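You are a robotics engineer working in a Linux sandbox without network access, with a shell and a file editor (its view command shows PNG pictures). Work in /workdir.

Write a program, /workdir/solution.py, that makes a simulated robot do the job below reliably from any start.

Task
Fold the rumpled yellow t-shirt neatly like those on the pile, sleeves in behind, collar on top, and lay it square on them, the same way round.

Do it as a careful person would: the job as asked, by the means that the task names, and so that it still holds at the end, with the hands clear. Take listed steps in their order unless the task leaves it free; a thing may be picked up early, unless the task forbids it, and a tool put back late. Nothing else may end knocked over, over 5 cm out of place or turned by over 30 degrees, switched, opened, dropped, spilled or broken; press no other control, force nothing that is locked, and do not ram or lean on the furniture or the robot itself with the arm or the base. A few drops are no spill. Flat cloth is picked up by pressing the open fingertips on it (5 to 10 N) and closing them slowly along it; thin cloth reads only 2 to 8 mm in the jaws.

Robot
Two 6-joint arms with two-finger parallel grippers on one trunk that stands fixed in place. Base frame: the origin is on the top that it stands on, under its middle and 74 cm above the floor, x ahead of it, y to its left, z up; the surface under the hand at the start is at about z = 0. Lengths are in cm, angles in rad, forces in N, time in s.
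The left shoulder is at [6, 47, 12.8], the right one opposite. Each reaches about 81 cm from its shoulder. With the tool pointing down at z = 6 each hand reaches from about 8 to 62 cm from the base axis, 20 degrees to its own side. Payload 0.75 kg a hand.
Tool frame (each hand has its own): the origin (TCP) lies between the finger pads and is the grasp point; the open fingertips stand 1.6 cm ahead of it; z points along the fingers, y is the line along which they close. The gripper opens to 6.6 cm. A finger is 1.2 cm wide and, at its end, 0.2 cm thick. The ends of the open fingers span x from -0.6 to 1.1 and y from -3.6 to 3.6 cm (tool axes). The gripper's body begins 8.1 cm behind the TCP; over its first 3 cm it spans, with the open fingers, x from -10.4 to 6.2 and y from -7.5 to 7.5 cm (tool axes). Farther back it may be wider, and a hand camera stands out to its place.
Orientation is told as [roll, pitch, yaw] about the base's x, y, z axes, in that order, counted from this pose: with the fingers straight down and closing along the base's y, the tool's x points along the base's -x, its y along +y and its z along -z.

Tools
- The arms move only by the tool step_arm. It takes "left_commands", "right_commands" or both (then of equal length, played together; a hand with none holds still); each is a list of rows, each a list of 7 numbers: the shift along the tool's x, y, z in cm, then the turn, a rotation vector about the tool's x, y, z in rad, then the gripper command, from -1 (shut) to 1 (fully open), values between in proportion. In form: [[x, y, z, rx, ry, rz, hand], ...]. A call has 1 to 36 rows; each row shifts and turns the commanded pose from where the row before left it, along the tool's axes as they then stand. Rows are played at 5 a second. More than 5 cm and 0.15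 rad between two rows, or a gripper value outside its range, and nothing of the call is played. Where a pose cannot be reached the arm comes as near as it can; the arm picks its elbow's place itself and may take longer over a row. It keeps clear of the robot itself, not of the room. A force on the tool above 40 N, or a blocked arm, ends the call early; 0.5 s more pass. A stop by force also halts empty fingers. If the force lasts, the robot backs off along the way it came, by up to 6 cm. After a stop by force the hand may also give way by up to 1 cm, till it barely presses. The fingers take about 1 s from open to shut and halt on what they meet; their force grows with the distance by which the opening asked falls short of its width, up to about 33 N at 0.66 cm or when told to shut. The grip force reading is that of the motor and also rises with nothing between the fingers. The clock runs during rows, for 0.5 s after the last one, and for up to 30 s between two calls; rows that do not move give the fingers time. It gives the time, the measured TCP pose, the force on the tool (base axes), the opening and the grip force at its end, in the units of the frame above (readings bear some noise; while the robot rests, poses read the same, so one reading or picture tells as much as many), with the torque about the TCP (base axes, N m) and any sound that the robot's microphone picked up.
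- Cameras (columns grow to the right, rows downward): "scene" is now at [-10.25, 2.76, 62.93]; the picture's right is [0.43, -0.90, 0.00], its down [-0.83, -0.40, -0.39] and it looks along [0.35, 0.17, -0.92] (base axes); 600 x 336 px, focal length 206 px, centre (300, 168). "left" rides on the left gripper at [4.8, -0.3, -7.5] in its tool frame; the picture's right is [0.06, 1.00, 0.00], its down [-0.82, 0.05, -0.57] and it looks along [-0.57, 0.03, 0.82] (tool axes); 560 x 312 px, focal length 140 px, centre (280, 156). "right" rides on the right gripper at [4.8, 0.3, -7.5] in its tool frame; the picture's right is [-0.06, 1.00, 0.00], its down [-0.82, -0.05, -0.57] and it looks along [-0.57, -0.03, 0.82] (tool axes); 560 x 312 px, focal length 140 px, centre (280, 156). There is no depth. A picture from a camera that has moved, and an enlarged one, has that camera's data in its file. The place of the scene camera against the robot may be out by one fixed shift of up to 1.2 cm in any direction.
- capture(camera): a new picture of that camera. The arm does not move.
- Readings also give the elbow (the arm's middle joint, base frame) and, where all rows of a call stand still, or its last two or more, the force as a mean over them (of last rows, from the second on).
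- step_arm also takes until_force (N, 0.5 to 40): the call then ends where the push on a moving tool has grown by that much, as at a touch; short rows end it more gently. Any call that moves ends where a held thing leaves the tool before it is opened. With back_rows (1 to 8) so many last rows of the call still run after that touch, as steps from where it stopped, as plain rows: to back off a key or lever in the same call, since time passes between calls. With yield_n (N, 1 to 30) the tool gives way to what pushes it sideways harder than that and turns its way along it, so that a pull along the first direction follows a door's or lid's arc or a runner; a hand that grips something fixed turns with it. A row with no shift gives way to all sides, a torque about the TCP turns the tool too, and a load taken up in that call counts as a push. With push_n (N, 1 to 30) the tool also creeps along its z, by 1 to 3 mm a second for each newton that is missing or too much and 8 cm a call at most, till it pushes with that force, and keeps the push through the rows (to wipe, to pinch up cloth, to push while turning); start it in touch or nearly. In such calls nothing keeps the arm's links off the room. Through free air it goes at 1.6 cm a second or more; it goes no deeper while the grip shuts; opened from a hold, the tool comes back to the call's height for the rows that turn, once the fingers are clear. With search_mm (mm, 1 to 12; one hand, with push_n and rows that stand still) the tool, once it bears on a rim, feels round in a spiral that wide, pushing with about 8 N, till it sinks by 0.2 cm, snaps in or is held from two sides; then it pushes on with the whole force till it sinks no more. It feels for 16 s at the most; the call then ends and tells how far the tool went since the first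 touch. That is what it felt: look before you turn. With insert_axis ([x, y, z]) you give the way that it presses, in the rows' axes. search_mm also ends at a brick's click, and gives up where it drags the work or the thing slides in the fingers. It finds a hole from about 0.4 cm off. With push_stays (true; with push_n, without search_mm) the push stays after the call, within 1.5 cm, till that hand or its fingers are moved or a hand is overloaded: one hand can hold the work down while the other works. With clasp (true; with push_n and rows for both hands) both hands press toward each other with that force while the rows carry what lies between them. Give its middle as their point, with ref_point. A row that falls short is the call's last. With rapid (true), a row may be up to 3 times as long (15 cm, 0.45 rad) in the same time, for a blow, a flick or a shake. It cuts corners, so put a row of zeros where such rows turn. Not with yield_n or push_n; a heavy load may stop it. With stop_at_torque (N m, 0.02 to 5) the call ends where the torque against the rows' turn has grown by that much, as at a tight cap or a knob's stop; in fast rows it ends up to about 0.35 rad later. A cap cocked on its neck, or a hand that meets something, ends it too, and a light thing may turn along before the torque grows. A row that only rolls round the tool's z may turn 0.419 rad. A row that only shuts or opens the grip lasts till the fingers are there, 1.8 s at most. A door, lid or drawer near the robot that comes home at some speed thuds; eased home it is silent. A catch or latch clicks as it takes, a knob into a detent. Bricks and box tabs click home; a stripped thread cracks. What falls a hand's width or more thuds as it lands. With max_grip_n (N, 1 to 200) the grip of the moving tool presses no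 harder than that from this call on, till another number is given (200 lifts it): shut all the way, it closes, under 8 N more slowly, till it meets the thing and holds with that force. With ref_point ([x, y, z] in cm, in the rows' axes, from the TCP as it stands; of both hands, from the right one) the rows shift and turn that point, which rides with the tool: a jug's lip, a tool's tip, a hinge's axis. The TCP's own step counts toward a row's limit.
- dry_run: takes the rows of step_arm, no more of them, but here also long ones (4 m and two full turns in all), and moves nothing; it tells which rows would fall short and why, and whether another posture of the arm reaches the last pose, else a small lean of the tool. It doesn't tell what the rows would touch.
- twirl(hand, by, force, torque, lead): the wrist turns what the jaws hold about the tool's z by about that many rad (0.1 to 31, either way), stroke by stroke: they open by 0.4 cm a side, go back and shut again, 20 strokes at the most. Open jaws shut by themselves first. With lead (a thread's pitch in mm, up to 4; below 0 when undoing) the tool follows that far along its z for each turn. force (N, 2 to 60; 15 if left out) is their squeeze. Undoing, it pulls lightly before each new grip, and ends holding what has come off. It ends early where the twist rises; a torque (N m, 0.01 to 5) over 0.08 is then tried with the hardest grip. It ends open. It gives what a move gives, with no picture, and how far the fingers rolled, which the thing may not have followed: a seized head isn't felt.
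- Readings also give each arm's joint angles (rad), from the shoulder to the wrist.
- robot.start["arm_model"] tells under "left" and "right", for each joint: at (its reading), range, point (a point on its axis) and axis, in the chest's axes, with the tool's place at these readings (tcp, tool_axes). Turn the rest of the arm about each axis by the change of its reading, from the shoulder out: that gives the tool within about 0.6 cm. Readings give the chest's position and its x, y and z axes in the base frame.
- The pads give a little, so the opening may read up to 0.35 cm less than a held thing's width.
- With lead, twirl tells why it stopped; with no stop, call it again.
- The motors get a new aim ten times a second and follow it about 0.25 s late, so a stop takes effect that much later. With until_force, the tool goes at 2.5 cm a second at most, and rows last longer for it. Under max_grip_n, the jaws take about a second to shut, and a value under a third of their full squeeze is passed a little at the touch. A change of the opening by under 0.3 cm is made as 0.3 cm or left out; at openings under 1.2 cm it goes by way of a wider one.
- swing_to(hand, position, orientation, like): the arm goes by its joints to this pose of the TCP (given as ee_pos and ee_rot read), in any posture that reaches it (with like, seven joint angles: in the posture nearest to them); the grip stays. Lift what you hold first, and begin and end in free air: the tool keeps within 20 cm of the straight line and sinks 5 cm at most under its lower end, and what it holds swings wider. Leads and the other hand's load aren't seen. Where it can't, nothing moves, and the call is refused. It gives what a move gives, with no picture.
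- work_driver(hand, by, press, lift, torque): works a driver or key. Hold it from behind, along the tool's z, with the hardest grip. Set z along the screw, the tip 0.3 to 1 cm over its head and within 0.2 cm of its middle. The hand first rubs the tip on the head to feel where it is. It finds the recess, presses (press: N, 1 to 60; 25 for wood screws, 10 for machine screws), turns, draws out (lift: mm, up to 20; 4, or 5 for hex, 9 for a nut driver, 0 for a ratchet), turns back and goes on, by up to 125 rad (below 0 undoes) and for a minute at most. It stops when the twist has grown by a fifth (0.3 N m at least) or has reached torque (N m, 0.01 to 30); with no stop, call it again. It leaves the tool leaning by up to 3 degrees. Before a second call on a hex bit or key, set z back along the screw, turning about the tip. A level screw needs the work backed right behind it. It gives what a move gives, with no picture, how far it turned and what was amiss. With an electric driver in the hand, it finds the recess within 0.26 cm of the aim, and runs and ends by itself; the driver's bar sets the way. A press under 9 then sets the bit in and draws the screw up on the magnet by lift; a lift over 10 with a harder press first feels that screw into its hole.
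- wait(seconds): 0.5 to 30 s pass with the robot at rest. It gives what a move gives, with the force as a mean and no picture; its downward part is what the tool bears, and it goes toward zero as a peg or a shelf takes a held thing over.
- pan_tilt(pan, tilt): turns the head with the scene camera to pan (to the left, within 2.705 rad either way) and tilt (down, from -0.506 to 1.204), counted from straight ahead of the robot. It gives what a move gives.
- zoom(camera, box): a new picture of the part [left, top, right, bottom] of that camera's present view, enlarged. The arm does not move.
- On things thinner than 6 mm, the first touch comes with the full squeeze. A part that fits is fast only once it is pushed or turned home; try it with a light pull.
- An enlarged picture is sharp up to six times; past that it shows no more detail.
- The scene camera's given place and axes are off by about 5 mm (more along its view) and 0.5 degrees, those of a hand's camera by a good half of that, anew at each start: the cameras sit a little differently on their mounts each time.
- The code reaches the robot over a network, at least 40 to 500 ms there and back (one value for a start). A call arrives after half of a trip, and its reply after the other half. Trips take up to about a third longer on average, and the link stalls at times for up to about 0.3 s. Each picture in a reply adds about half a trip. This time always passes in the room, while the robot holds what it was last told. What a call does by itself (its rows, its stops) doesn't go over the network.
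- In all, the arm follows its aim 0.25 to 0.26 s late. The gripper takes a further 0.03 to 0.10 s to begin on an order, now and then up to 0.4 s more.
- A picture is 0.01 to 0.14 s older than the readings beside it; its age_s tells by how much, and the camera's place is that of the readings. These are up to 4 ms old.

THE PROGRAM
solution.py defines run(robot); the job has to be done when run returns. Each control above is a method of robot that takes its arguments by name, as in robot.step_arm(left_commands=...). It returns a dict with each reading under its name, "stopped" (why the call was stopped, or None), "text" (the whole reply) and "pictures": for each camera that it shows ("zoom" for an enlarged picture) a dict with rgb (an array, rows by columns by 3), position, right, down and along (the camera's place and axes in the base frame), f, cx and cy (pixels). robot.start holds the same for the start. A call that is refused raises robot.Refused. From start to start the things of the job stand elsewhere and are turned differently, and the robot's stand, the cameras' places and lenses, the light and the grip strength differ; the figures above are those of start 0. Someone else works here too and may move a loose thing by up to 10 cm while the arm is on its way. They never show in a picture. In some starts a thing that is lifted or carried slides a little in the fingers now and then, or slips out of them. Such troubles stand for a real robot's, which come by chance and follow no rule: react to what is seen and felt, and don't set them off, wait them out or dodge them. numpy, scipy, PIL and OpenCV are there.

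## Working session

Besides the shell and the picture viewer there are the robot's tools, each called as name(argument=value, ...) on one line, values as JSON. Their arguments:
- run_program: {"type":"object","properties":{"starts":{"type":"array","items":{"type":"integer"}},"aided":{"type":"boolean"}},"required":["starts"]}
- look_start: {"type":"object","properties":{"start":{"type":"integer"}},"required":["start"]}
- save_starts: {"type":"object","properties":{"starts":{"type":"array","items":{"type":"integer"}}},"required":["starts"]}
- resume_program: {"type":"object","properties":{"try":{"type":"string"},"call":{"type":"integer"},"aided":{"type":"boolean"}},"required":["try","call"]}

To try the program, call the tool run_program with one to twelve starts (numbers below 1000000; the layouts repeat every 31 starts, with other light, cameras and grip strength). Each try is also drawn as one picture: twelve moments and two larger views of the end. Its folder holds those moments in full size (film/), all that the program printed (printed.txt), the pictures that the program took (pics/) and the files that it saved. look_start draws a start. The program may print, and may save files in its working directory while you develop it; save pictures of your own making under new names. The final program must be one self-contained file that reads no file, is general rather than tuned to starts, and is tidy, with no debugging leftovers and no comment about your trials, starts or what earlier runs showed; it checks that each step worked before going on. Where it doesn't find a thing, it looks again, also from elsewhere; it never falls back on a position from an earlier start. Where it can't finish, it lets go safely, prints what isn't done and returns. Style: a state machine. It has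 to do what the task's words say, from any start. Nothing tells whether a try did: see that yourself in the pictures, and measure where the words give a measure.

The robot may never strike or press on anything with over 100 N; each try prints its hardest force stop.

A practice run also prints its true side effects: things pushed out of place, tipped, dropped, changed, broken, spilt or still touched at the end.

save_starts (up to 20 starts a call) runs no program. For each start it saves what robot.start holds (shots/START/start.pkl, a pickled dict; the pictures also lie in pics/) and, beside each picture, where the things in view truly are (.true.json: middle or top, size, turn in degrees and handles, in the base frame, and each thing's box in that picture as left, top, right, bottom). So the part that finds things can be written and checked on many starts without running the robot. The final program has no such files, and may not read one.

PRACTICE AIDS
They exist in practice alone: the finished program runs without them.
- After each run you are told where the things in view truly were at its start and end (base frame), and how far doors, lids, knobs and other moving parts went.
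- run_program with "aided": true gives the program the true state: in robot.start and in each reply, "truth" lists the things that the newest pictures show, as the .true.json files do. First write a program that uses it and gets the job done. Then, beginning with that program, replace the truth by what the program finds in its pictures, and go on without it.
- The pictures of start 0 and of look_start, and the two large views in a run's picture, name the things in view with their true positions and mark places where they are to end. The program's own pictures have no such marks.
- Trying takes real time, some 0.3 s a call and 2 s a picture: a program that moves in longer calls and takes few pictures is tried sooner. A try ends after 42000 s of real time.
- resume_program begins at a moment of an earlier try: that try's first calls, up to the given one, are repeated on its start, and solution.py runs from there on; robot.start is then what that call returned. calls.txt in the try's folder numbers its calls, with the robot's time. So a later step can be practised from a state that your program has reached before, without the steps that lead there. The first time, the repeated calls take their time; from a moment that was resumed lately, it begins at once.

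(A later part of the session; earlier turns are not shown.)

```bash
cd /workdir; sed -n 285,345p src/i_job.py; cat src/h_survey.py
```

```text
    def lay_by_shoulders(self):
        """Hangs the shirt from its shoulders and lays it down face up; a shaken-out one may cover its own print."""
        face_up = self.last_move is State.SHAKE_OUT or self.sight.area_of(self.sight.print, self.collar, (0, -14), (8, 9)) > 2
        pinches = []
        for way in (1, -1):
            seam, inwards = np.array([way * 12.5, -2.8]), unit([-way * 0.45, -1])
            edge = self.collar.local(self.sight.silhouette.nearest_edge(self.collar.world(seam)))
            edge = seam if self.sight.silhouette.distance(self.collar.world(seam)) < -2 else edge
            pinches.append(Pinch(self.collar.world(edge + 1.8 * inwards),
                                 self.collar.angle - QUARTER + heading(inwards), strictness=2))
        return self._lay_sheet(State.LAY_BY_SHOULDERS, pinches, face_up)

    def lay_by_hem(self):
        """Hangs the shirt from the corners of its hem and lays it down face up."""
        _, frame, width = self.hem
        face_up = self.sight.area_of(self.sight.print, frame, (0, LENGTH - PRINT_DEPTH), (9, 9)) > 10
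        pinches = [Pinch(frame.world((way * (width / 2 - 2.3), 1.7)), frame.angle, strictness=3) for way in (1, -1)]
        return self._lay_sheet(State.LAY_BY_HEM, pinches, face_up)

    def _lay_sheet(self, move, pinches, face_up):
        """Lifts the shirt by two pinches, the first on its right as it lies, and draws it out over the table."""
        spot, way = (SHOULDER_SPOT, 1) if move is State.LAY_BY_SHOULDERS else (CORNER_SPOT, -1)
        options = []
        for hand in SIDES:
            starts = dict(zip((hand, OTHER[hand]), pinches if face_up else pinches[::-1]))
            points = {side: pinch.point for side, pinch in starts.items()}
            cost, frame = self.survey.sheet(spot, hand)
            cost += pair_cost({side: point[:2] for side, point in points.items()})
            ends = {side: frame.world(end) for side, end in across(spot, hand).items()}
            options.append((cost, (starts, hang_and_lay(points, ends, way * frame.v, SHEET_SLOPE), 0.7), frame))
        plan, frame = self._cheapest(options)
        self.hands.pinch(plan.starts, *((3.2,) if move is State.LAY_BY_SHOULDERS else (4.0, SIDES)))
        self.last_move, self.laid_in, self.lays = move, frame, self.lays + 1
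        self.hands.carry(plan.legs[0], 4.0, rest=3)
        self.hands.carry(plan.legs[1], 3.5)
        if face_up:
            self.hands.set_down(dict.fromkeys(SIDES, 0.3))
            self.hands.spread_and_let_go(SIDES, 3.5)
        else:
            self.hands.let_go(SIDES, 3.2)
        return State.ASSESS

    # ---- folding

    def _crease_ends(self, way, top, hem, inset=3.0):
        """Where to pinch a crease that lies so far out at the shoulder and at the hem, in the trunk's frame."""
        shoulder = np.clip(self.trunk.top_at(way * top) - 2.0, TOP_PINCH - 1.5, TOP_PINCH + 0.8)
        return np.array([way * top, shoulder]), np.array([way * hem, self.trunk.hem.at(way * hem) + inset])

    def _hem_crease(self, way):
        """How far out a side is to be creased at the hem, so that a pleat in the cloth cannot widen the strip."""
        return HEM_CREASE - np.clip(HALF_WIDTH - self.trunk.reach(way, -40), 0, 2)

    def fold_sides(self):
        """Hangs the shirt from the crease of one side and lays it down to and fro, so that both sides come to lie under it."""
        trunk, options = self.trunk, []
        for (way, top_hand), (cost, frame) in self.survey.strips.items():
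            if way not in self.sides_to_fold:
                continue
            hands, offsets = (top_hand, OTHER[top_hand]), np.array(FAN_PINCHES)


# ---------------------------------------------------------------- where to work

def reach_cost(side, points, height=0.0):
    """How awkward it is for a hand to work above these points of the table."""
    distance = np.linalg.norm(points - SHOULDER[side][:2], axis=-1)
    stretch = np.hypot(distance, max(height - 13, 0)) - 0.5 * min(height, 14)
    return (0.01 * excess(stretch - 56) + 0.5 * excess(stretch - 69) + 0.2 * excess(22 - distance)
            + 0.5 * excess(12 - post_gap(side, points, height)))


def pair_cost(points, height=0.0):
    """How awkward it is for both hands to work above their points at once."""
    cost = 30 * excess(-0.1 - unit(points["left"] - points["right"])[..., 1])
    for side in SIDES:
        arm, other = (points[each] - SHOULDER[side][:2] for each in (side, OTHER[side]))
        share = np.clip((other * arm).sum(-1) / ((arm * arm).sum(-1) + 1e-6), 0, 1)
        cost += reach_cost(side, points[side], height)
        cost += 0.1 * excess(13 - np.linalg.norm(other - share[..., None] * arm, axis=-1))
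    return cost


def snug_cost(points):
    """How awkward it is for hands that work close together to lean away from each other."""
    return sum(20 * excess(0.2 - (unit(points[side] - points[OTHER[side]])
                                  * unit(SHOULDER[side][:2] - points[side])).sum(-1)) for side in SIDES)


def both_ways(first, second):
    """The two ways to share two things out between the hands."""
    return [{"left": first, "right": second}, {"left": second, "right": first}]


class Floor:
    """How ill each point of the table suits cloth that only lies there, and cloth that has to be seen and pinched."""

    def __init__(self, eyes):
        points, edge = TABLE_GRID.points(), eyes.table.top.field
        self.things = things = np.minimum(eyes.table.things.field, eyes.pile.distance(points))
        hidden = eyes.behind_pile(eyes.PILE_MARGIN).field
        self.blocked = excess(1.5 - things) + 0.03 * excess(5 - things)
        self.loose = 0.15 * np.minimum(self.blocked, 16) + 0.08 * np.clip(edge + 2, 0, 12) + 0.1 * np.clip(2 - hidden, 0, 4)
        post = np.min([post_distance(at_height(points, height)) for height in (8, 18, 28)], 0)
        self.snags = 0.06 * np.minimum(excess(3 - things), 25) + 0.12 * excess(5 - post)
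        self.firm = excess(2.5 - np.minimum(things, hidden)) + excess(edge + 2.5) + 0.05 * excess(edge + 6)
        self.middles = points[(self.firm < 0.5) & (np.abs(points[..., 1]) < 44) & (points[..., 0] > 0) & (points % 2 == 0).all(-1)]
        room = np.minimum(things, -edge) - 0.3 * np.linalg.norm(points - (25, 0), axis=-1)
        self.middle = points.reshape(-1, 2)[room.argmax()]


def sampled(field, points):
    cells = np.clip(np.round(TABLE_GRID.cells(points)).astype(int), 0, np.array(TABLE_GRID.shape) - 1)
    return field[cells[..., 0], cells[..., 1]]


class Places:
    """Frames on the table, each with a cost, and the further costs of working in them."""

    def __init__(self, floor, origins, angles, costs):
        self.floor, self.origins, self.angles, self.costs = floor, origins, angles, costs
        self.v = direction(angles)
        self.u = self.v[:, ::-1] * (1, -1)

    @classmethod
    def free_for(cls, floor, body, sleeves):
        """The frames in which a shirt lies fairly free, given the points of its body and of its sleeves, which may ride up on things."""
        origins, angles, costs = [], [], []
        for angle in np.radians(np.arange(-180, 180, 7.5)):
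            turned = Frame((0, 0), angle).world(np.vstack([body, sleeves]))
            origins.append(floor.middles - turned.mean(0))
            angles.append(np.full(len(floor.middles), angle))
            points = origins[-1][:, None] + turned
            costs.append(sampled(floor.loose, points).sum(1) + sampled(floor.blocked, points[:, :len(body)]).max(1)
                         + 0.01 * np.linalg.norm(floor.middles - (20, 0), axis=1))
        costs = np.concatenate(costs)
        kept = costs < costs.min() + 30
        return cls(floor, np.vstack(origins)[kept], np.concatenate(angles)[kept], costs[kept])

    def world(self, local):
        return self.origins + local[0] * self.u + local[1] * self.v

    def pair(self, spots, shift=(0, 0), height=0.0):
        """The cost in each frame of having the hands above these spots."""
        return pair_cost({side: self.world(np.add(spot, shift)) for side, spot in spots.items()}, height)

    def firm(self, *spots):
        """The cost in each frame of needing these spots on the table and in plain view."""
        return sum(sampled(self.floor.firm, self.world(spot)) for spot in spots)

    def lay(self, spots, way, profile):
        """The cost in each frame of laying cloth down along a way, with the hands ending on these spots."""
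        back, between = -profile[0, 0] * np.array(way), spots["left"] - spots["right"]
        curtain = spots["right"] + np.outer(np.linspace(-0.08, 1.08, 8), between)
        snags = sum(sampled(self.floor.snags, self.world(spot + share * back)) for spot in curtain for share in (0.6, 0.8, 1))
        return self.pair(spots) + self.pair(spots, back, profile[0, 1]) + snags

    def scoop(self, creases):
        """The cost in each frame of having the hands scoop up the creases at these spots, leaning in from either side."""
        cost = self.pair(creases) + snug_cost({side: self.world(spot) for side, spot in creases.items()})
        for side, spot in creases.items():
            span = np.linalg.norm(at_height(self.world(spot + (7 * np.sign(spot[0]), 0)), 19) - SHOULDER[side], axis=-1)
            cost += self.room_to_scoop(spot) + 0.05 * excess(span - 53) + excess(span - 57.5)
        return cost

    def room_to_scoop(self, spot):
        """The cost in each frame of the things in the way of a hand that scoops up the crease at this spot."""
        beside = [sampled(self.floor.things, self.world(spot + (np.sign(spot[0]) * u, v))) for u in (1, 4.5, 8) for v in (-2, 2)]
        return excess(0.8 - np.min(beside, 0)) + self.firm(spot)

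    def best(self, costs):
        total = self.costs + costs
        return float(total.min()), Frame(self.origins[total.argmin()], self.angles[total.argmin()])


def lattice(us, vs):
    return np.array([(u, v) for u in us for v in vs], float)


# The shirt's parts and pinches in its own frame, and the ways of the hands as (way still to go, height).
BODY = lattice(np.linspace(-HALF_WIDTH, HALF_WIDTH, 9), np.linspace(-LENGTH, -2, 11))
SLEEVES = np.array([(way * u, v) for way in (1, -1) for u, v in ((19, -7), (24, -10), (18, -12), (21.5, -14), (19, -18))])
DIAGONAL = Frame((-4.75, -26.75), -2.25)
TOP_PINCH, HEM_PINCH = -3.3, 2.0 - LENGTH
SHOULDER_SPOT, CORNER_SPOT = (12.3, -4.0), (13.4, HEM_PINCH)
SHEET_SLOPE = slope_down(40, 6)
DIAGONAL_SLOPE = slope_down(30, 6, 1.5)
TRAIL_SLOPE = slope_down(51, 4, 6)
FIRST_FOLD_SLOPE = np.array([(41, 35.5), (35, 32), (29, 25.5), (23, 18.5), (16, 13), (10, 8.2), (5, 4.5), (0, 1.0)])
SECOND_FOLD_RISE = np.array([(1.8, 3.4), (4.4, 6.3), (7.5, 9.4), (11, 12.5), (14.3, 14.8), (17.5, 15.7)])
SECOND_FOLD_SLOPE = np.array([(13.5, 11.7), (9.2, 8.1), (4.6, 4.4), (0, 1.0)])
HALF_LEVEL, GRIP_FROM_FOLD, HALF_FOLD_TRAVEL = -22.1, 5.4, 23.0
HALF_FOLD_RISE = np.array([(25, 4), (29, 8.5), (35, 12.5)])
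HALF_FOLD_SLOPE = np.array([(24, 13), (15, 13), (9.5, 12.5), (5.5, 9), (2.5, 5.3), (0, 1.5)])
PACKET_SLOPE = np.array([(-15, 20), (-15, 16), (-12.3, 12.2), (-9.3, 8.8), (-6, 5.7), (-2.8, 3.3), (0, 1.5)])
STRIP_SLOPE = np.array([(-24.5, 27), (-23.5, 24.5), (-20.5, 21.5), (-16.5, 17.5), (-12, 13), (-7.5, 8.6), (-3.5, 4.9), (0, 1.8)])
STRIP_LEVEL = -19.5
FAN_SLOPE = np.array([(31, 20), (25, 16.5), (19, 12), (13, 7.5), (6.5, 3.3), (0, 0)])
FAN_PINCHES, RIDGE, BIGHT, FAN_DRAG = (CREASE - 0.1, HEM_CREASE - 1.0), 2.0, 2.1, 5.0


def fan_way(pinch, crease):
    """A hand's way, as (offset from the middle line, height), that first drags the far side out and then folds back over it."""
    held = pinch - RIDGE
    height = held + crease - BIGHT
    return np.vstack([FAN_SLOPE + (-crease - FAN_DRAG - 0.23 * (held + crease), height),
                      np.linspace((-crease - 1, height), (held, 1.0), 5)])


def fold_spots(way, top_hand):
    """The ends of a side's crease, shared out between the hands."""
    return {top_hand: np.array([way * CREASE, TOP_PINCH]), OTHER[top_hand]: np.array([way * HEM_CREASE, HEM_PINCH])}


def across(spot, right_hand):
    """A spot on the shirt's right and its mirror image, shared out between the hands."""
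    return {right_hand: np.array(spot), OTHER[right_hand]: np.array(spot) * (-1, 1)}


class Survey:
    """The best places on this table for each step, as (cost, frame), with an eye to the steps that follow."""

    def __init__(self, eyes):
        self.pile, self.floor = eyes.pile, Floor(eyes)
        self.edge_of = {side: -int(SIGN[side]) if self.pile.frame.v[0] > 0 else int(SIGN[side]) for side in SIDES}
        self.strips = {key: place for way in (1, -1) for key, place in self._strips(way).items()}

    def _strips(self, way):
        """Where to lay the shirt as its first side is folded, by that side and the hand at the collar."""
        if FAN:
            places = Places.free_for(self.floor, lattice(way * np.linspace(-11, 12, 7), np.linspace(-LENGTH, -1, 11)),
                                     lattice(way * np.array([-14, 16]), (-5, -15, -25, -38)))
            later = 0.0
        else:
            body = BODY.copy()
            body[:, 0] = way * np.minimum(way * body[:, 0], CREASE)
            places = Places.free_for(self.floor, np.unique(body, axis=0), SLEEVES[way * SLEEVES[:, 0] < 0])
            later = np.minimum(*(places.pair(spots) + places.pair(spots, (way * 19, 0), 15)
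                                 for spots in (fold_spots(-way, side) for side in SIDES)))
        later += places.firm(*lattice((-CREASE, CREASE), (TOP_PINCH, -22, HEM_PINCH)), (0, 0), (0, -LENGTH))
        if DIRECT:
            creases = {side: np.array([CREASE * self.edge_of[side], STRIP_LEVEL]) for side in SIDES}
            later += places.scoop(creases) + places.pair(creases, height=26)
        else:
            middle = {side: np.array([(CREASE - 2) * self.edge_of[side], HALF_LEVEL]) for side in SIDES}
            later += places.pair(middle) + places.pair(middle, (0, HALF_FOLD_RISE[-1, 0] - HALF_FOLD_TRAVEL), HALF_FOLD_RISE[-1, 1])
            later += places.pair(middle, (0, -HALF_FOLD_TRAVEL))
            later += snug_cost({side: places.world(spot + (0, -8)) for side, spot in middle.items()})
            later += 0.5 * places.firm(*lattice((-CREASE, 0, CREASE), [HALF_LEVEL - HALF_FOLD_TRAVEL - 1]))
            later += sum(0.3 * excess(13 - np.linalg.norm(places.world(spot - (0, HALF_FOLD_TRAVEL)), axis=1)) for spot in middle.values())
            cramped = [places.room_to_scoop(spot) for spot in lattice((-CREASE, CREASE), [HALF_LEVEL + GRIP_FROM_FOLD - HALF_FOLD_TRAVEL])]
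            later += np.minimum(0.4 * np.maximum(*cramped), 4) + 0.5 * np.minimum(*cramped)
        later += 0.3 * wrapped(places.angles - self.pile.frame.angle) ** 2
        if FAN:
            later += sum(sampled(self.floor.snags, places.world(spot)) for spot in lattice(way * np.array([-13, 10, 15]), np.linspace(-LENGTH - 1, 0, 8)))
            top, hem = (fan_way(*pair) for pair in zip(FAN_PINCHES, (CREASE, HEM_CREASE)))
            return {(way, side): places.best(later + sum(
                places.pair({side: (way * top[k, 0], TOP_PINCH), OTHER[side]: (way * hem[k, 0], HEM_PINCH)}, height=(top[k, 1] + hem[k, 1]) / 2)
                for k in (0, len(FAN_SLOPE) - 1, -1))) for side in SIDES}
        return {(way, side): places.best(later + places.lay(fold_spots(way, side), (way, 0), FIRST_FOLD_SLOPE))
                for side in SIDES}

    def shifted(self, frame, shifts):
        return Places(self.floor, frame.world(shifts), np.full(len(shifts), frame.angle), 0.0)

    def packet(self, frame, creases, shifts):
        """How ill the hands could scoop up a folded shirt at these spots of its creases, after each of some shifts."""
        places = self.shifted(frame, shifts)
        return places.scoop(creases) + 0.15 * places.firm(*lattice((-CREASE, 0, CREASE), (0, HALF_LEVEL)))

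    def _flat(self):
        """The places for the whole shirt, and the cost in each of going on to fold it."""
        places = Places.free_for(self.floor, BODY, SLEEVES)
        later = np.min([cost + places.pair(fold_spots(way, side))
                        + places.firm(*fold_spots(way, side).values(), (way * 14, -LENGTH), (way * 14, -30))
                        for (way, side), (cost, _) in self.strips.items()], 0)
        return places, later + places.firm((-8, 0), (8, 0))

    @functools.cache
    def sheet(self, spot, right_hand):
        """Where to lay the whole shirt, held by its shoulders or by the corners of its hem."""
        places, later = self._flat
        way = (0, 1 if spot == SHOULDER_SPOT else -1)
        return places.best(later + places.lay(across(spot, right_hand), way, SHEET_SLOPE))

    @functools.cache
    def diagonal(self, first, way):
        """Where to lay the shirt out between a cuff, in the first hand and on this side, and the far corner of its hem."""
        def placed(points):
            local = DIAGONAL.local(points)
            return np.stack([way * local[..., 0], -np.abs(local[..., 1])], -1)

        places = Places.free_for(self.floor, placed(BODY[DIAGONAL.local(BODY)[:, 1] < 1]), placed(SLEEVES))
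        later = np.minimum(*(places.pair({side: placed(spot) for side, spot in across(SHOULDER_SPOT, hand).items()})
                             + self.sheet(SHOULDER_SPOT, hand)[0] for hand in SIDES))
        later += places.firm(*placed(lattice((-12, 0, 12), [-2])))
        if way < 0:
            later += 10 + min(self.sheet(CORNER_SPOT, hand)[0] for hand in SIDES) - min(self.strips.values(), key=cost_of)[0]
        return places.best(later + places.lay(across((way * 24, 0), first), (0, 1), DIAGONAL_SLOPE))

    @functools.cache
    def trail(self, side):
        """Where one hand draws the hanging shirt out, so that the other hand reaches its far end."""
        places = Places.free_for(self.floor, lattice((-6, 0, 6), np.arange(-48, -5, 4)), lattice([0], (-4, 0)))
        costs = sum(places.pair({side: (0, 0), OTHER[side]: (0, v)}) + places.firm((0, v)) for v in (-48, -38))
        costs += reach_cost(side, places.world((0, -TRAIL_SLOPE[0, 0])), TRAIL_SLOPE[0, 1])
        costs += min(self.diagonal(side, way)[0] for way in (1, -1))
        return places.best(costs + 4 * (1 - np.cos(places.angles - SIGN[side] * math.pi / 4)))
```

```bash
cd /workdir; cat src/b_motion.py src/g_hands.py
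```

```text
# ---------------------------------------------------------------- motion

class Arms:
    """Moves both hands through poses, each the fingertips' place and the tool's axes in the base frame.

    Rows are queued, and flush() plays them in short calls.
    """

    ROW_SHIFT, ROW_TURN = 4.5, 0.14
    ROWS_PER_CALL, ROWS_WITH_CLOTH = 16, 9
    LARGEST_LAG, LARGEST_MISTURN, FRICTION = 5.5, 0.6, 3.0

    def __init__(self, robot):
        self.robot = robot
        self.reading = robot.start
        self.rows = []
        self.aim = {side: self.pose(side) for side in SIDES}
        self.told = dict(self.aim)
        self.opening = {side: self.width(side) for side in SIDES}

    def pose(self, side):
        axes = Rotation.from_euler("xyz", self.reading[side + "_ee_rot"]).as_matrix() @ TOOL_DOWN
        return np.array(self.reading[side + "_ee_pos"], float) + axes @ FINGERTIP, axes

    def place(self, side):
        return self.pose(side)[0]

    def lag(self, side):
        """How far the soft joints have left a hand from its aim."""
        return self.place(side) - self.aim[side][0]

    def width(self, side):
        return float(self.reading[side + "_grip_width"])

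    def push(self, side):
        """How hard a hand that has just come down presses on what is under it."""
        return self.reading[side + "_ft_force"][2] - self.FRICTION

    def holds_cloth(self, side):
        return self.opening[side] == 0 and 0.04 < self.width(side) < 2.5

    def resync(self):
        """Starts afresh from where the hands are measured to be."""
        self.rows = []
        self.reading = self.robot.wait(seconds=0.5)
        self.aim = {side: self.pose(side) for side in SIDES}
        self.told = dict(self.aim)
        self.opening = {side: 0.0 if self.width(side) < 1.2 else self.width(side) for side in SIDES}

    def step(self, poses=None, openings=None):
        """Queues one row: the hands' aims, their openings and which of them move."""
        poses, openings = poses or {}, openings or {}
        self.aim, self.opening = {**self.aim, **poses}, {**self.opening, **openings}
        self.rows.append((self.aim, self.opening, {*poses, *openings}))

    def pause(self, sides, rows):
        for _ in range(rows):
            self.step({side: self.aim[side] for side in sides})

    def work_fingers(self, openings, rows, shifts=None):
        """Queues an even change of the openings; a slight roll keeps the rows from waiting for the fingers."""
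        starts = {side: (*self.aim[side], self.opening[side]) for side in openings}
        for row in range(1, rows + 1):
            roll, share = turn((0, 0, 0.004 * (row % 2))), row / rows
            self.step({side: (point + share * shifts[side] if shifts else point, axes @ roll)
                       for side, (point, axes, _) in starts.items()},
                      {side: (1 - share) * opening + share * openings[side] for side, (_, _, opening) in starts.items()})

    def flush(self):
        while self.rows:
            most = self.ROWS_WITH_CLOTH if any(0.04 < self.width(side) < 2.5 for side in SIDES) else self.ROWS_PER_CALL
            size = math.ceil(len(self.rows) / math.ceil(len(self.rows) / most))
            self.rows = self.rows[self._play(self.rows[:size]):]

    def _play(self, rows):
        """Plays rows in one call and tells how many it got through; one that a hand cannot quite reach is the last."""
        sides = [side for side in SIDES if any(side in moving for _, _, moving in rows)]
        commands = {side: self._commands(side, rows) for side in sides}
        self.reading = self.robot.step_arm(**{side + "_commands": commands[side][0] for side in sides})
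        if self.reading["stopped"]:
            raise Setback("a move was stopped: " + str(self.reading["stopped"]))
        short = dict(re.findall(r"(left|right) hand out of reach\D*(\d+)", self.reading["text"]))
        played = min([len(rows), *(max(int(row), 1) for row in short.values())])
        for side in sides:
            self.told[side] = self.pose(side) if side in short else commands[side][1][played - 1]
            point, axes = rows[played - 1][0][side]
            if (np.linalg.norm(self.place(side) - point) > self.LARGEST_LAG
                    or np.linalg.norm(turn_between(self.told[side][1], axes)) > self.LARGEST_MISTURN):
                raise Setback("a hand fell short of its pose")
        return played

    def _commands(self, side, rows):
        """A hand's commands for some rows, each cut to what the robot accepts, and the poses that they lead to."""
        (point, axes), commands, poses = self.told[side], [], []
        for aim, opening, _ in rows:
            twist = shortened(turn_between(axes, aim[side][1]), 0.148)
            swept = (turn(twist) - np.eye(3)) @ FINGERTIP
            shift = shortened(axes.T @ (aim[side][0] - point) - swept, 4.9)
            point, axes = point + axes @ (shift + swept), axes @ turn(twist)
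            commands.append([*shift.tolist(), *twist.tolist(), float(min(2 * opening[side] / FULL_OPENING - 1, 1))])
            poses.append((point, axes))
        return commands, poses

    def queue(self, ways, speed=ROW_SHIFT, openings=None):
        """Queues the hands' lists of (point, axes or None) to be gone through together, at speed cm a row."""
        here = {side: self.aim[side] for side in ways}
        fine = []
        for index in range(max(map(len, ways.values()))):
            goal = {}
            for side, way in ways.items():
                point, axes = way[min(index, len(way) - 1)]
                goal[side] = np.asarray(point, float), here[side][1] if axes is None else axes
            count = 1 + int(8 * self._rows_needed(here, goal, speed))
            fine += [{side: within_reach(side, *pose) for side, pose in poses.items()}
                     for poses in self._between(here, goal, count)]
            here = goal
        for poses, following in zip(fine, fine[1:] + [None]):
            if following is None or self._rows_needed(self.aim, following, speed) > 1:
                count = 1 + int(self._rows_needed(self.aim, poses, self.ROW_SHIFT))
                for row in self._between(self.aim, poses, count):
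                    self.step(row, openings)

    def move(self, ways, speed=ROW_SHIFT, openings=None):
        self.queue(ways, speed, openings)
        self.flush()

    @staticmethod
    def _between(starts, ends, count):
        lines = {side: (*starts[side], point - starts[side][0], turn_between(starts[side][1], axes))
                 for side, (point, axes) in ends.items()}
        return [{side: (point + share * shift, axes @ turn(share * twist))
                 for side, (point, axes, shift, twist) in lines.items()} for share in np.arange(1, count + 1) / count]

    def _rows_needed(self, starts, ends, speed):
        return max(max(np.linalg.norm(point - starts[side][0]) / speed,
                       np.linalg.norm(turn_between(starts[side][1], axes)) / self.ROW_TURN)
                   for side, (point, axes) in ends.items())

    def swing(self, side, point, axes):
        """Goes to a pose by the joints, which frees a stuck arm and makes its aim exact again."""
        angles = Rotation.from_matrix(axes @ TOOL_DOWN).as_euler("xyz")
        self.reading = self.robot.swing_to(hand=side, position=(point - axes @ FINGERTIP).tolist(),
                                           orientation=angles.tolist(), like=[0.0, -0.3, 0.0, 1.7, 0.0, 1.7, 0.0])
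        self.told[side] = (point, axes) if np.linalg.norm(self.place(side) - point) < 3 else self.pose(side)
        self.aim = {**self.aim, side: self.told[side]}


# ---------------------------------------------------------------- handling cloth

class Hands:
    """Pinches cloth, carries it and lets go of it."""

    TRAVEL_HEIGHT, HOVER_HEIGHT, TRIAL_LIFT = 13.0, 2.6, 2.8
    PINCH_FORCE, SPREAD_FORCE, DRIFT = 8.6, 4.0, 0.4
    SCOOP_FORCE, SCOOP_DEPTH, SCOOP_BIAS, ROCK = 9.0, 4.3, 0.01, 0.3
    LAYER = 0.078
    REST = {side: outward(side, (33, 47 * SIGN[side], 24), 0.0) for side in SIDES}

    def __init__(self, arms):
        self.arms = arms

    def _route(self, side, point, axes):
        """A way to a pose above the things on the table, turning the wrist the way that is free."""
        start, start_axes = self.arms.aim[side]
        start = at_height(start, max(start[2], self.TRAVEL_HEIGHT))
        end = at_height(point, max(point[2] + 2, self.TRAVEL_HEIGHT) if point[2] < self.TRAVEL_HEIGHT else point[2])
        middle = (start + end) / 2
        middle[0] = max(middle[0], min(20.0, 34.0 - abs(middle[1])))
        middle += detour(side, middle)
        twists = [wrapped(yaw_of(each) - bearing(side, place)) for place, each in ((start, start_axes), (end, axes))]
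        lean = (lean_of(start_axes) + lean_of(axes)) / 2
        halfway = turn(lean) @ tool_axes(bearing(side, middle) + sum(twists) / 2, 0.0)
        return [(start, start_axes), (middle, halfway), (end, axes), (point, axes)]

    def go(self, poses, openings=None):
        self.arms.move({side: self._route(side, *pose) for side, pose in poses.items()}, openings=openings)

    def park(self):
        """Takes the hands out of the camera's view, keeping most of their twist."""
        poses = {}
        for side in SIDES:
            (point, axes), rest = self.arms.aim[side], self.REST[side][0]
            if np.linalg.norm(point - rest) > 1:
                twist = np.clip(wrapped(yaw_of(axes) - bearing(side, point)), -1.6, 1.6)
                poses[side] = rest, tool_axes(bearing(side, rest) + twist, 0.0)
        if poses:
            self.go(poses)

    def pinch(self, poses, opening, both_layers=()):
        """Pinches cloth up into a ridge and lifts that a little; a hand that gets too little tries again, wider and harder.

        The hands named in both_layers need the shirt's front and its back in the ridge.
        """
        arms = self.arms
        for attempt in range(3):
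            hover = {side: (point + self.HOVER_HEIGHT * UP, axes) for side, (point, axes) in poses.items()}
            if attempt:
                self.set_down({side: point[2] for side, (point, _) in poses.items()})
                self.spread_and_let_go(poses, opening)
                opening = min(opening + 1.0, FULL_OPENING)
                arms.move({side: [pose] for side, pose in hover.items()}, 2.0, dict.fromkeys(poses, opening))
            else:
                self.go(hover, dict.fromkeys(poses, opening))
            self._touch({side: point for side, (point, _) in poses.items()})
            self._press(poses, self.PINCH_FORCE + 1.5 * attempt)
            arms.work_fingers(dict.fromkeys(poses, 0.0), 3 + round(opening / 2))
            arms.flush()
            arms.queue({side: [(at_height(arms.aim[side][0], arms.place(side)[2] + self.TRIAL_LIFT), None)] for side in poses}, 1.5)
            arms.pause(poses, 1)
            arms.flush()
            poses = {side: pose for side, pose in poses.items()
                     if not arms.holds_cloth(side) or side in both_layers and arms.width(side) < 3 * self.LAYER}
            if not poses:
                return
        if not all(map(arms.holds_cloth, poses)):
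            raise Setback("the fingers did not catch the cloth")

    @staticmethod
    def _fingers(axes):
        """For a tool that is rolled over a crease: the way from its lower finger to the upper one, and into the cloth."""
        upwards = np.sign(axes[2, 1]) * axes[:, 1]
        return upwards, unit(at_height(upwards + axes[:, 2], 0.0))

    def scoop(self, side, point, axes, layers):
        """Pins folded cloth at a point with the inner finger, while the outer one sweeps its edge up against it.

        The hand first rocks from one finger to the other to feel at which roll both bear. It rolls on
        as they close, so that the outer one stays on the table, and ends with the given axes. Tells
        whether it holds all the layers.
        """
        arms = self.arms
        upwards = self._fingers(axes)[0]
        away, last_roll = unit(np.cross(upwards, axes[:, 2])), math.atan2(upwards[2], -axes[2, 2])

        def posed(gap, roll):
            rolled = turn((last_roll - min(roll, last_roll)) * away) @ axes
            return point - gap / 2 * self._fingers(rolled)[0], rolled

        start, rolled = posed(FULL_OPENING, self.ROCK)
        self.go({side: (start + (self.HOVER_HEIGHT + 2.5) * UP, rolled)}, {side: FULL_OPENING})
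        arms.move({side: [(start + (self.HOVER_HEIGHT + 1) * UP, None)]})
        self._touch({side: start + 1.7 * UP})
        heights, aims = [], []
        for roll in (self.ROCK, 0.0):
            arms.queue({side: [(arms.aim[side][0], posed(FULL_OPENING, roll)[1])]})
            self._press([side], self.SCOOP_FORCE)
            arms.flush()
            heights.append(arms.place(side)[2])
            aims.append(arms.aim[side][0])
        level = np.clip(self.ROCK / 2 + (heights[1] - heights[0]) / FULL_OPENING + self.SCOOP_BIAS, 0.05, self.ROCK)
        offset = aims[0] - (self.ROCK - level) * FULL_OPENING / 2 * UP - posed(FULL_OPENING, level)[0]
        thickness = 0.3 + 1.1 * layers * self.LAYER
        for gap in np.linspace(FULL_OPENING, 1.0, 9):
            place, rolled = posed(gap, level + math.asin(thickness / gap) - math.asin(thickness / FULL_OPENING))
            arms.queue({side: [(place + offset, rolled)]}, openings={side: gap})
        for _ in range(2):
            arms.work_fingers({side: 0.0}, 2)
        arms.flush()
        return arms.holds_cloth(side) and arms.width(side) > (layers - 1) * self.LAYER

    def slide_out(self, sides):
        """Opens the upper fingers and draws the lower ones out from under the creases."""
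        ways = {side: self._fingers(self.arms.aim[side][1]) for side in sides}
        self.arms.work_fingers(dict.fromkeys(sides, 1.6), 2, {side: 0.5 * upwards for side, (upwards, _) in ways.items()})
        self.arms.pause(sides, 1)
        self.arms.work_fingers(dict.fromkeys(sides, 4.0), 4,
                               {side: 1.4 * upwards - 4.5 * inwards + 1.2 * UP for side, (upwards, inwards) in ways.items()})
        self._lift_off(sides)

    def _touch(self, points):
        """Lowers the hovering fingertips onto the cloth, allowing for their lag and their drift from the shoulder."""
        arms = self.arms
        points = {side: point - at_height(self.DRIFT * direction(bearing(side, point)), 0.0) for side, point in points.items()}
        if max(np.linalg.norm(arms.lag(side)[:2]) for side in points) > 1.0:
            arms.move({side: [(at_height(point - arms.lag(side), arms.aim[side][0][2] - 0.7), None)]
                       for side, point in points.items()})
        arms.move({side: [(point - arms.lag(side) + rise * UP, None) for rise in (0.9, -0.1 - 5 * give(side, point))]
                   for side, point in points.items()}, 1.5)

    def _press(self, sides, force):
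        """Feels its way down till the fingertips bear on something, and queues the rest of the push."""
        arms = self.arms
        for attempt in range(4):
            arms.queue({side: [(arms.aim[side][0] - UP * np.clip(
                (force - arms.push(side)) * give(side, arms.aim[side][0]), -0.3, 1.0), None)] for side in sides})
            if attempt == 3 or all(arms.push(side) > 0.35 * force for side in sides):
                return arms.pause(sides, 1)
            arms.flush()

    def carry(self, leg, speed, rest=0):
        """Takes the held cloth along a leg of a plan, lets it come to rest and makes sure that it is still held."""
        self.arms.queue(leg, speed)
        self.arms.pause(leg, rest)
        self.arms.flush()
        if not all(self.arms.holds_cloth(side) for side in leg):
            raise Setback("the cloth slipped out of the fingers")

    def lay(self, leg, speed, exact=1):
        """Carries along a leg, making up for the joints' lag on so many of its last points."""
        count = len(leg["left"])
        if count > exact:
            self.carry({side: poses[:-exact] for side, poses in leg.items()}, speed)
        for first in range(count - exact, count, 2):
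            lags = {side: np.clip(self.arms.lag(side), -2.5, 2.5) for side in leg}
            self.carry({side: [(point - lags[side], axes) for point, axes in poses[first:first + 2]]
                        for side, poses in leg.items()}, speed if first + 2 < count else min(speed, 2.0))

    def settle(self, points):
        """Corrects what the hands' last move has left over."""
        errors = {side: np.clip(self.arms.place(side) - point, -1.5, 1.5) for side, point in points.items()}
        if max(map(np.linalg.norm, errors.values())) > 0.5:
            self.arms.queue({side: [(self.arms.aim[side][0] - error, None)] for side, error in errors.items()}, 1.0)

    def let_go(self, sides, opening=3.5, sweep=(0.0, 0.0)):
        """Opens and lifts the fingers, which first sweep the pinched ridge flat if asked."""
        self.arms.work_fingers(dict.fromkeys(sides, opening), 2)
        self.arms.pause(sides, 2)
        self._lift_off(sides, sweep)

    def _lift_off(self, sides, sweep=(0.0, 0.0)):
        arms = self.arms
        swept = {side: arms.aim[side][0] + at_height(sweep, 0.0) for side in sides}
        arms.queue({side: [(point, None), (point + 3 * UP - 2 * arms.aim[side][1][:, 2], None)]
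                    for side, point in swept.items()}, 2.0)
        arms.flush()

    def withdraw(self, side):
        """Opens a hand wherever it has got to and takes it to its rest by the joints."""
        arms = self.arms
        arms.work_fingers({side: 3.5}, 2)
        arms.pause([side], 2)
        with contextlib.suppress(Setback):
            arms.move({side: [(at_height(arms.aim[side][0], max(arms.aim[side][0][2], self.TRAVEL_HEIGHT)), None)]})
        arms.resync()
        arms.swing(side, *self.REST[side])

    def set_down(self, heights):
        """Queues the lowering of hands till their fingertips bear lightly on something at these heights."""
        arms = self.arms
        arms.queue({side: [(arms.aim[side][0] - (arms.place(side)[2] - height + self.SPREAD_FORCE * give(
            side, arms.aim[side][0])) * UP, None)] for side, height in heights.items()}, 1.0)

    def spread_and_let_go(self, sides, opening, shift=(0.0, 0.0)):
        """Opens fingers whose tips bear on the cloth, which draws the pinched ridge out again, and lifts them."""
        self.arms.work_fingers(dict.fromkeys(sides, opening), 3 + round(opening / 2), dict.fromkeys(sides, at_height(shift, 0.0)))
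        self.arms.pause(sides, 1)
        self._lift_off(sides)
```

```bash
cd /workdir; cat src/d_pattern.py src/f_plan.py
```

```text
# ---------------------------------------------------------------- the shirt's pattern

# The flat shirt (cm): u from its middle line, v from the middle of its neck.
LENGTH, HALF_WIDTH, PRINT_DEPTH = 43.2, 15.3, 14.4
CREASE, HEM_CREASE = 9.2, 7.0
FAN = DIRECT = True
HALF_OUTLINE = np.array([(0, -0.2), (5.6, 0.8), (7, -0.2), (13.2, -2.9), (24.5, -10.2), (18.8, -18.7),
                         (HALF_WIDTH, -17.2), (HALF_WIDTH, -LENGTH)])
OUTLINE = np.vstack([HALF_OUTLINE, HALF_OUTLINE[:0:-1] * (-1, 1)])
HALF_TOP = np.array([(0, -0.3), (1, -0.23), (2, -0.11), (3, 0.1), (4, 0.39), (4.5, 0.64), (5, 0.98), (5.5, 0.93),
                     (6, 0.54), (6.5, 0.06), (7, -0.19), (8, -0.66), (9, -1.12), (10, -1.53), (14, -3.5)])
PRINT_RIMS = np.vstack([radius * direction(np.radians(np.arange(0, 360, 30))) + middle for radius, middle in
                        [(1.73, (0, 0))] + [(1.39, 4.02 * direction(petal * math.pi / 4)) for petal in range(8)]])


def tips_of(silhouette, depth=3.0):
    """The corners of a silhouette, as (index on its outline, inward direction, sharpness)."""
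    outline = silhouette.outline
    step = round(depth / 0.25)
    before, after = np.roll(outline, step, 0) - outline, np.roll(outline, -step, 0) - outline
    inwards = unit(unit(before) + unit(after))
    sharpness = np.where(silhouette.distance(outline + 0.5 * (before + after)) < 0,
                         math.pi - np.arccos(np.clip((unit(before) * unit(after)).sum(1), -1, 1)), 0)
    return [(k, inwards[k], float(sharpness[k])) for k in range(len(outline))
            if sharpness[k] > 0.5 and sharpness[k] >= np.roll(sharpness, step - k)[:2 * step + 1].max()]


def likely_hems(silhouette):
    """Straight edges between two corners that may be the hem: (doubt, frame, width), the best first."""
    outline, found = silhouette.outline, []
    corners = [index for index, _, sharpness in tips_of(silhouette) if sharpness > 0.6]
    for first, second in itertools.permutations(corners, 2):
        ring = np.roll(outline, -first, 0)
        last = (second - first) % len(outline)
        width = np.linalg.norm(ring[last] - ring[0])
        if not 23 < width < 36 or 0.25 * last > 1.3 * width:
            continue
        frame = Frame((ring[0] + ring[last]) / 2, heading(ring[last] - ring[0]) + QUARTER)
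        if frame.local(silhouette.centre)[1] < 0:
            frame = Frame(frame.origin, frame.angle + math.pi)
        ring = frame.local(ring)
        doubt = ((width - 30.8) / 2.5) ** 2 + (np.abs(ring[:last, 1]).mean() / 0.9) ** 2
        doubt += excess((34 - ring[:, 1].max()) / 4) + excess((ring[:, 1].max() - 47) / 2)
        for corner, way in ((0, -1), (last, 1)):
            flank = (ring[(corner + way * np.arange(12, 76)) % len(ring)] - ring[corner]) * (-np.sign(ring[corner, 0]), 1)
            slant = np.median(np.arctan2(flank[:, 0], flank[:, 1]))
            doubt += (slant / (0.21 if slant < 0 else 0.49)) ** 2 + np.abs(flank @ direction(-slant)).mean() ** 2
        found.append((float(doubt), frame, float(width)))
    return sorted(found, key=lambda entry: entry[0])


def likely_collars(silhouette, reach=10.0):
    """The stretches of the outline that look most like the collar: (error, frame at the neck), the best first."""
    half = HALF_TOP[HALF_TOP[:, 0] <= reach]
    top = np.vstack([half[:0:-1] * (-1, 1), half])
    before, after = np.roll(silhouette.outline, 21, 0), np.roll(silhouette.outline, -21, 0)
    ups = unit(after - before)[:, ::-1] * (-1, 1)
    ups *= np.sign(np.median(silhouette.distance(silhouette.outline + ups)))
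    necks = (before + after) / 2 - 0.95 * ups
    laid = necks[:, None] + top[:, :1] * (ups[:, ::-1] * (1, -1))[:, None] + top[:, 1:] * ups[:, None]
    errors = (silhouette.distance(laid) ** 2).mean(1)
    shoulders = np.maximum(top[:, :1] * (1, -1) - 6, 0) / 4

    def residuals(values):
        bent = top * (1 + values[3] / 10, 1) + np.outer(shoulders @ values[4:], (0, 1))
        return np.concatenate([silhouette.distance(Frame(values[:2], values[2] / 8).world(bent)), 0.75 * values[3:]])

    dips = [k for k in np.argsort(errors) if errors[k] <= np.roll(errors, 10 - k)[:21].min()]
    fits = [least_squares(residuals, [*necks[k], 8 * heading(ups[k]), 0, 0, 0], max_nfev=15) for k in dips[:5]]
    return [(math.sqrt(2 * fit.cost / len(top)), Frame(fit.x[:2], fit.x[2] / 8))
            for fit in sorted(fits, key=lambda fit: fit.cost)]


def farthest(points, axis, way, marks):
    """The indices of the points of an outline that lie farthest one way along an axis, at marks of the other axis."""
    aside = np.abs(points[:, 1 - axis] - np.reshape(marks, (-1, 1)))
    return (way * points[:, axis] - 200 * np.maximum(aside - 0.4, 0)).argmax(1)


class Edge:
    """The straight line nearest to one side of an outline between two marks, as far as that side is in plain view."""

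    def __init__(self, points, plain, axis, way, low, high, usual):
        marks = np.linspace(low, high, 29)
        found = farthest(points, axis, way, marks)
        marks, values = marks[plain[found]], points[found[plain[found]], axis]
        self.seen = len(marks) > 3
        if not self.seen:
            marks, values = np.zeros(1), np.array([usual])
        first, second = np.nonzero(marks[:, None] - marks > 4)
        self.slope = float(np.median((values[second] - values[first]) / (marks[second] - marks[first]))) if len(first) > 5 else 0.0
        self.offset = float(np.median(values - self.slope * marks))
        self.roughness = float(np.sqrt(np.mean((values - self.at(marks)) ** 2)))
        self.bulge = float(np.max(way * (values - self.at(marks))))

    def at(self, mark):
        return self.offset + self.slope * mark


class Trunk:
    """The hem and the sides of a shirt that lies face up; the sides named in folded are turned under.

    Its frame has its origin at the neck and runs along the shirt's middle line, as the open sides
    tell it, or else along the creases.
    """

    def __init__(self, outline, plain, neck, folded=()):
        frame, span = neck, {way: way * (3.0 if way in folded else 13.5) for way in (-1, 1)}
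        for _ in range(4):
            self.frame, self.outline = frame, frame.local(outline)
            self.hem = Edge(self.outline, plain, 1, -1, span[-1], span[1], -LENGTH)
            self.length = -self.hem.offset
            self.sides = {way: Edge(self.outline, plain, 0, way, 3 - self.length, -4 if way in folded else 19 - self.length,
                                    way * (CREASE if way in folded else HALF_WIDTH)) for way in (-1, 1)}
            level = 8 - self.length
            span.update({way: self.sides[way].at(level - 6) - 2 * way for way in folded})
            slopes = [(side.at(level) - way * HALF_WIDTH) / level
                      for way, side in self.sides.items() if side.seen and way not in folded]
            frame = frame.moved(twist=-math.atan(np.mean(slopes or [self.sides[way].slope for way in folded] or 0)))
        self.top = float(self.outline[:, 1].max())

    def top_at(self, u):
        return self.outline[farthest(self.outline, 1, 1, u)[0], 1]

    def edge_at(self, way, v):
        """The outermost point of one side within a finger's width of this level."""
        return np.array([way * (way * self.outline[farthest(self.outline, 0, way, v + np.linspace(-1, 1, 5)), 0]).max(), v])

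    def reach(self, way, v):
        """How far out one side lies at this level."""
        return way * self.sides[way].at(v)

    def width(self, v):
        return self.reach(1, v) + self.reach(-1, v)


# ---------------------------------------------------------------- planning

TWIST_STEP = math.radians(10)
TWISTS = TWIST_STEP * np.arange(-14, 15)
TILTS = np.radians(np.arange(-30, 51, 5))
LEANS = turn([(0, 0, 0)] + [angle * at_height(direction(azimuth), 0.0) for angle in np.radians(np.arange(12, 100, 12))
                            for azimuth in np.radians(np.arange(0, 360, 20))])


def pose_costs(side, point, axes, pile, partner=None):
    """How awkward poses are: out of reach, or near the post, the pile, the table or the other hand."""
    span, stoop, bend, forearm = arm_posture(side, point + 1.0 * UP, axes)
    roll = np.arctan2((forearm * axes[..., 1]).sum(-1), -(forearm * axes[..., 0]).sum(-1))
    cost = 8 * excess(span - WRIST_REACH + 0.3) + 0.1 * excess(span - 55) + 1000 * excess(stoop - STOOP + 0.02)
    cost += 100 * excess(bend - WRIST_BEND + 0.08)
    sideways = unit(np.cross(UP, forearm))
    droop = (np.cross(sideways, forearm) * axes[..., 2]).sum(-1)
    cost += 30 * excess(0.3 - droop) + 30 * excess(np.abs(roll) - 2.5)
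    hull = point + np.swapaxes(axes @ GRIPPER_HULL.T, -1, -2)
    arm = (point - HAND * axes[..., 2])[..., None, :] - forearm[..., None, :] * np.array([[0], [9], [18]])
    cost += 0.2 * excess(16 - np.linalg.norm(arm[..., 0, :2] - SHOULDER[side][:2], axis=-1))
    gap = np.minimum(post_distance(hull).min(-1), post_distance(arm).min(-1) - 3.5)
    cost += 0.5 * excess(5 - gap) + 15 * excess(2.8 - gap)
    cost += 5 * excess(1 - hull[..., 2].min(-1))
    if pile.distance(point) < 25 and point[2] < 25:
        cost += 5 * excess(2 - np.maximum(pile.distance(hull), hull[..., 2] - Pile.HEIGHT).min(-1))
    if partner is not None:
        middle = (point[:2] + partner[:2]) / 2
        cost += 3 * excess(((hull[..., :2] - middle) @ unit(partner[:2] - middle)).max(-1) + 2.0)
    return cost + (1.0 if point[2] < 10 else 0.3) * (1 + axes[..., 2, 2]) + (point[2] < 10) * 2 * axes[..., 2, 1] ** 2


class Pinch:
    """Where the fingers are to pinch, and the heading of the line along which they close."""

    def __init__(self, point, closing, height=0.3, strictness=4.0):
        self.point, self.closing, self.strictness = at_height(point, height), closing, strictness


class Plan:
    """Poses for one hand or two along legs of points, so that the cloth in the fingers is twisted little.

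    A hand starts with a Pinch or from the pose in which it holds cloth already. A leg gives each
    hand an array of points.
    """

    def __init__(self, pile, starts, legs, twist_cost=1.0):
        self.pile, self.twist_cost, sides = pile, twist_cost, list(starts)
        first = {side: start.point if isinstance(start, Pinch) else start[0] for side, start in starts.items()}
        lines = {side: np.vstack([first[side]] + [leg[side] for leg in legs]) for side in sides}
        ends = np.cumsum([0] + [len(leg[sides[0]]) for leg in legs])
        self.cost, poses = 0.0, {}
        for side in sides:
            cost, axes = self._axes_along(side, starts[side], lines[side], lines.get(OTHER[side]))
            self.cost += cost
            poses[side] = list(zip(lines[side], axes))
        self.starts = {side: poses[side][0] for side in sides}
        self.legs = [{side: poses[side][a + 1:b + 1] for side in sides} for a, b in zip(ends, ends[1:])]

    def _axes_along(self, side, start, points, partners):
        """Chooses first the yaw at each point and then the lean, each time for the whole way at once."""
        pinching = isinstance(start, Pinch)
        if partners is None:
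            partners, turns = [None] * len(points), np.zeros(len(points))
        else:
            turns = np.unwrap([heading(between) for between in partners - points])
        natural = (start.closing - QUARTER if pinching else yaw_of(start[1])) + turns - turns[0]
        bearings = np.unwrap([bearing(side, point) for point in points])
        yaws = list((bearings + wrapped(natural - bearings, TWIST_STEP))[:, None] + TWISTS)
        options = [LEANS @ tool_axes(yaw[:, None], 0.0) for yaw in yaws]
        if pinching:
            options[0] = tool_axes(yaws[0][:, None], TILTS)
            first = start.strictness * wrapped(yaws[0] - natural[0], math.pi) ** 2 + 0.15 * TWISTS ** 2
        else:
            yaws[0] = bearings[:1] + wrapped(natural[0] - bearings[0])
            options[0], first = start[1][None, None], 0.0
        costs = [pose_costs(side, *stop) for stop in zip(points, options, itertools.repeat(self.pile), partners)]
        twists = [after - before[:, None] for before, after in zip(yaws, yaws[1:])]
        total, chosen = cheapest_chain(
            [first + costs[0].min(1)] + [0.35 * (cost.min(1) + 0.05 * TWISTS ** 2) for cost in costs[1:]],
            [3 * self.twist_cost * (twist - shared) ** 2 + 50 * excess(np.abs(twist) - 1)
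             for twist, shared in zip(twists, np.diff(turns))])
        options = [option[index] for option, index in zip(options, chosen)]
        _, leans = cheapest_chain([cost[index] * (1 if k else 4) for k, (cost, index) in enumerate(zip(costs, chosen))],
                                  [6 * (1 - before[..., 2] @ after[..., 2].T) for before, after in zip(options, options[1:])])
        return total, [option[index] for option, index in zip(options, leans)]


class EdgePlan(Plan):
    """Poses for hands that hold folded cloth by its creases, each with one finger under it.

    A tool scoops rolled over its crease, and swivelled a little if its arm needs that. From there it
    rolls on about the crease and pitches by up to droop as the cloth comes to hang, but it keeps the
    crease from toeing in, which would buckle the fold. edge_of tells for each hand whether it holds
    the shirt's right crease (1) or its left one (-1); seats tells how hands sit that hold it already.
    """

    SEATS = [(swivel, turn(swivel * UP) @ turn((0, -math.radians(32), 0)) @ tool_axes(yaw, 0.0))
             for swivel in np.radians([-24, -12, 0, 12, 24]) for yaw in (QUARTER, -QUARTER)]
    ROLL, PITCH, TOE = np.radians(np.mgrid[0:57:14, -75:16:15, -12:25:6].reshape(3, -1))

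    def __init__(self, pile, starts, legs, edge_of, droop=0.0, seats=None):
        self.edge_of, self.droop, self.seats = edge_of, droop, dict(seats or {})
        self.roll = 0.25 if droop else 0.54
        super().__init__(pile, starts, legs)

    def _axes_along(self, side, start, points, partners):
        edge = self.edge_of[side]
        bends = (turn(np.outer(self.PITCH, (-edge, 0, 0))) @ turn(np.outer(self.TOE, -edge * UP))
                 @ turn(np.outer(self.ROLL, (0, -1, 0))))
        hanging = np.clip((points[:, 2] - points[-1, 2]) / 6, 0, 1)
        strains = [(10 + 20 * (share == 0)) * (self.PITCH + self.droop * share) ** 2 + 3 * (self.ROLL - self.roll) ** 2
                   + (3 - 2 * share) * (15 * (self.TOE + 0.08) ** 2 + 30 * excess(self.TOE)) for share in hanging]
        if partners is None:
            partners, headings = [None] * len(points), [start.closing] * len(points)
            strains = [100 * (self.PITCH ** 2 + self.TOE ** 2 + self.ROLL ** 2)] * len(points)
        else:
            headings = [heading(between) for between in partners - points]
        chains = []
        for swivel, seat in [self.seats[side]] if side in self.seats else self.SEATS:
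            options = [turn(angle * UP) @ bends @ seat for angle in headings]
            options[0] = (turn(headings[0] * UP) @ seat if isinstance(start, Pinch) else start[1])[None]
            costs = [0.35 * pose_costs(side, point, option, self.pile, partner)
                     for point, option, partner in zip(points, options, partners)]
            costs = [3 * costs[0] + 15 * swivel ** 2] + [cost + 0.35 * strain for cost, strain in zip(costs[1:], strains[1:])]
            steps = [3 - before.reshape(-1, 9) @ after.reshape(-1, 9).T for before, after in zip(options, options[1:])]
            total, chosen = cheapest_chain(costs, [3 * step + 20 * excess(step - 1) for step in steps])
            chains.append((total, [option[index] for option, index in zip(options, chosen)], (swivel, seat)))
        total, axes, self.seats[side] = min(chains, key=cost_of)
        return total, axes


def cost_of(option):
    return option[0]


def cheapest_chain(costs, step_costs):
    """One choice from each list of costs, so that they and the steps between them cost least: (cost, choices)."""
    total, came_from = costs[0], []
    for cost, step in zip(costs[1:], step_costs):
        ways = total[:, None] + step
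        came_from.append(ways.argmin(0))
        total = ways.min(0) + cost
    chosen = [total.argmin()]
    for links in reversed(came_from):
        chosen.insert(0, links[chosen[0]])
    return float(total.min()), chosen


def slope_down(length, drag, end_height=1.2):
    """The profile, as (way still to go, height), on which hanging cloth of this length is laid down."""
    share = np.linspace(0, 1, 9)
    return np.stack([(length + drag) * (1 - share), end_height + (length + 2.5 - end_height) * (1 - share ** 1.35)], -1)


def lay_points(spot, way, profile):
    """The points of a hand that follows a profile along a way and ends above spot."""
    return at_height(np.asarray(spot)[:2] - profile[:, :1] * way, profile[:, 1])


def post_gap(side, points, height):
    """How far ahead of the post an arm passes on its way to points at this height; negative if it passes behind."""
    shoulder = SHOULDER[side][:2]
    offset = points[..., :2] - shoulder
    post = POST_FOOT[:2] + np.multiply.outer((height + 8) / POST_TOP[2], (POST_TOP - POST_FOOT)[:2]) - shoulder
    share = np.clip((offset * post).sum(-1) / ((offset * offset).sum(-1) + 1e-6), 0, 1)
    nearest = share[..., None] * offset - post
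    return np.linalg.norm(nearest, axis=-1) * np.where((share < 1) & (nearest[..., 0] < 0), -1, 1)


def detour(side, points):
    """The shifts that take points out of the zone above the shoulder and keep the arm off the post."""
    offset = points[..., :2] - SHOULDER[side][:2]
    shift = unit(offset) * np.maximum(20 - np.linalg.norm(offset, axis=-1, keepdims=True), 0)
    shift[..., 0] += 1.2 * np.maximum(15 - post_gap(side, points, points[..., 2]), 0)
    return at_height(shift, 0.0)


def with_detour(ways, weights):
    """The ways of two hands, shifted alike as far as either of them needs it."""
    left, right = (detour(side, ways[side]) for side in SIDES)
    shift = np.where(np.abs(left) > np.abs(right), left, right) * np.reshape(weights, (-1, 1))
    return {side: way + shift for side, way in ways.items()}


def lift_points(starts, ends, count=6):
    """Ways on which two hands rise early, turn about each other and keep the cloth between them spread."""
    share = np.linspace(0, 1, count + 1)[1:]
    first, last = (pair["left"] - pair["right"] for pair in (starts, ends))
    angles = heading(first) + share ** 1.5 * wrapped(heading(last) - heading(first))
    spans = np.interp(share, (0, 1), (np.linalg.norm(first[:2]), np.linalg.norm(last[:2])))
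    start, end = sum(starts.values()) / 2, sum(ends.values()) / 2
    middles = start + (end - start) * np.stack([share ** 1.5, share ** 1.5, 1 - (1 - share) ** 2], -1)
    ways = {side: middles + at_height(SIGN[side] * spans[:, None] / 2 * direction(angles), 0.0) for side in SIDES}
    ways = {side: way + np.outer(SIGN[side] * share * last[2] / 2, UP) for side, way in ways.items()}
    return with_detour(ways, np.minimum(3 * (1 - share), 1))


def hang_points(starts, ends):
    """Ways on which two hands lift cloth from their pinches into a hang."""
    raised = {side: at_height(starts[side], max(starts[side][2], 3) + 1) for side in SIDES}
    lift = lift_points(raised, ends)
    return {side: np.vstack([raised[side], lift[side]]) for side in SIDES}


def hang_and_lay(starts, ends, way, profile):
    """Two legs: from the pinches up into a hang, and from there down along a profile to the ends."""
    lay = {side: lay_points(ends[side], way, profile) for side in SIDES}
    return [hang_points(starts, {side: lay[side][0] for side in SIDES}), {side: lay[side][1:] for side in SIDES}]
```

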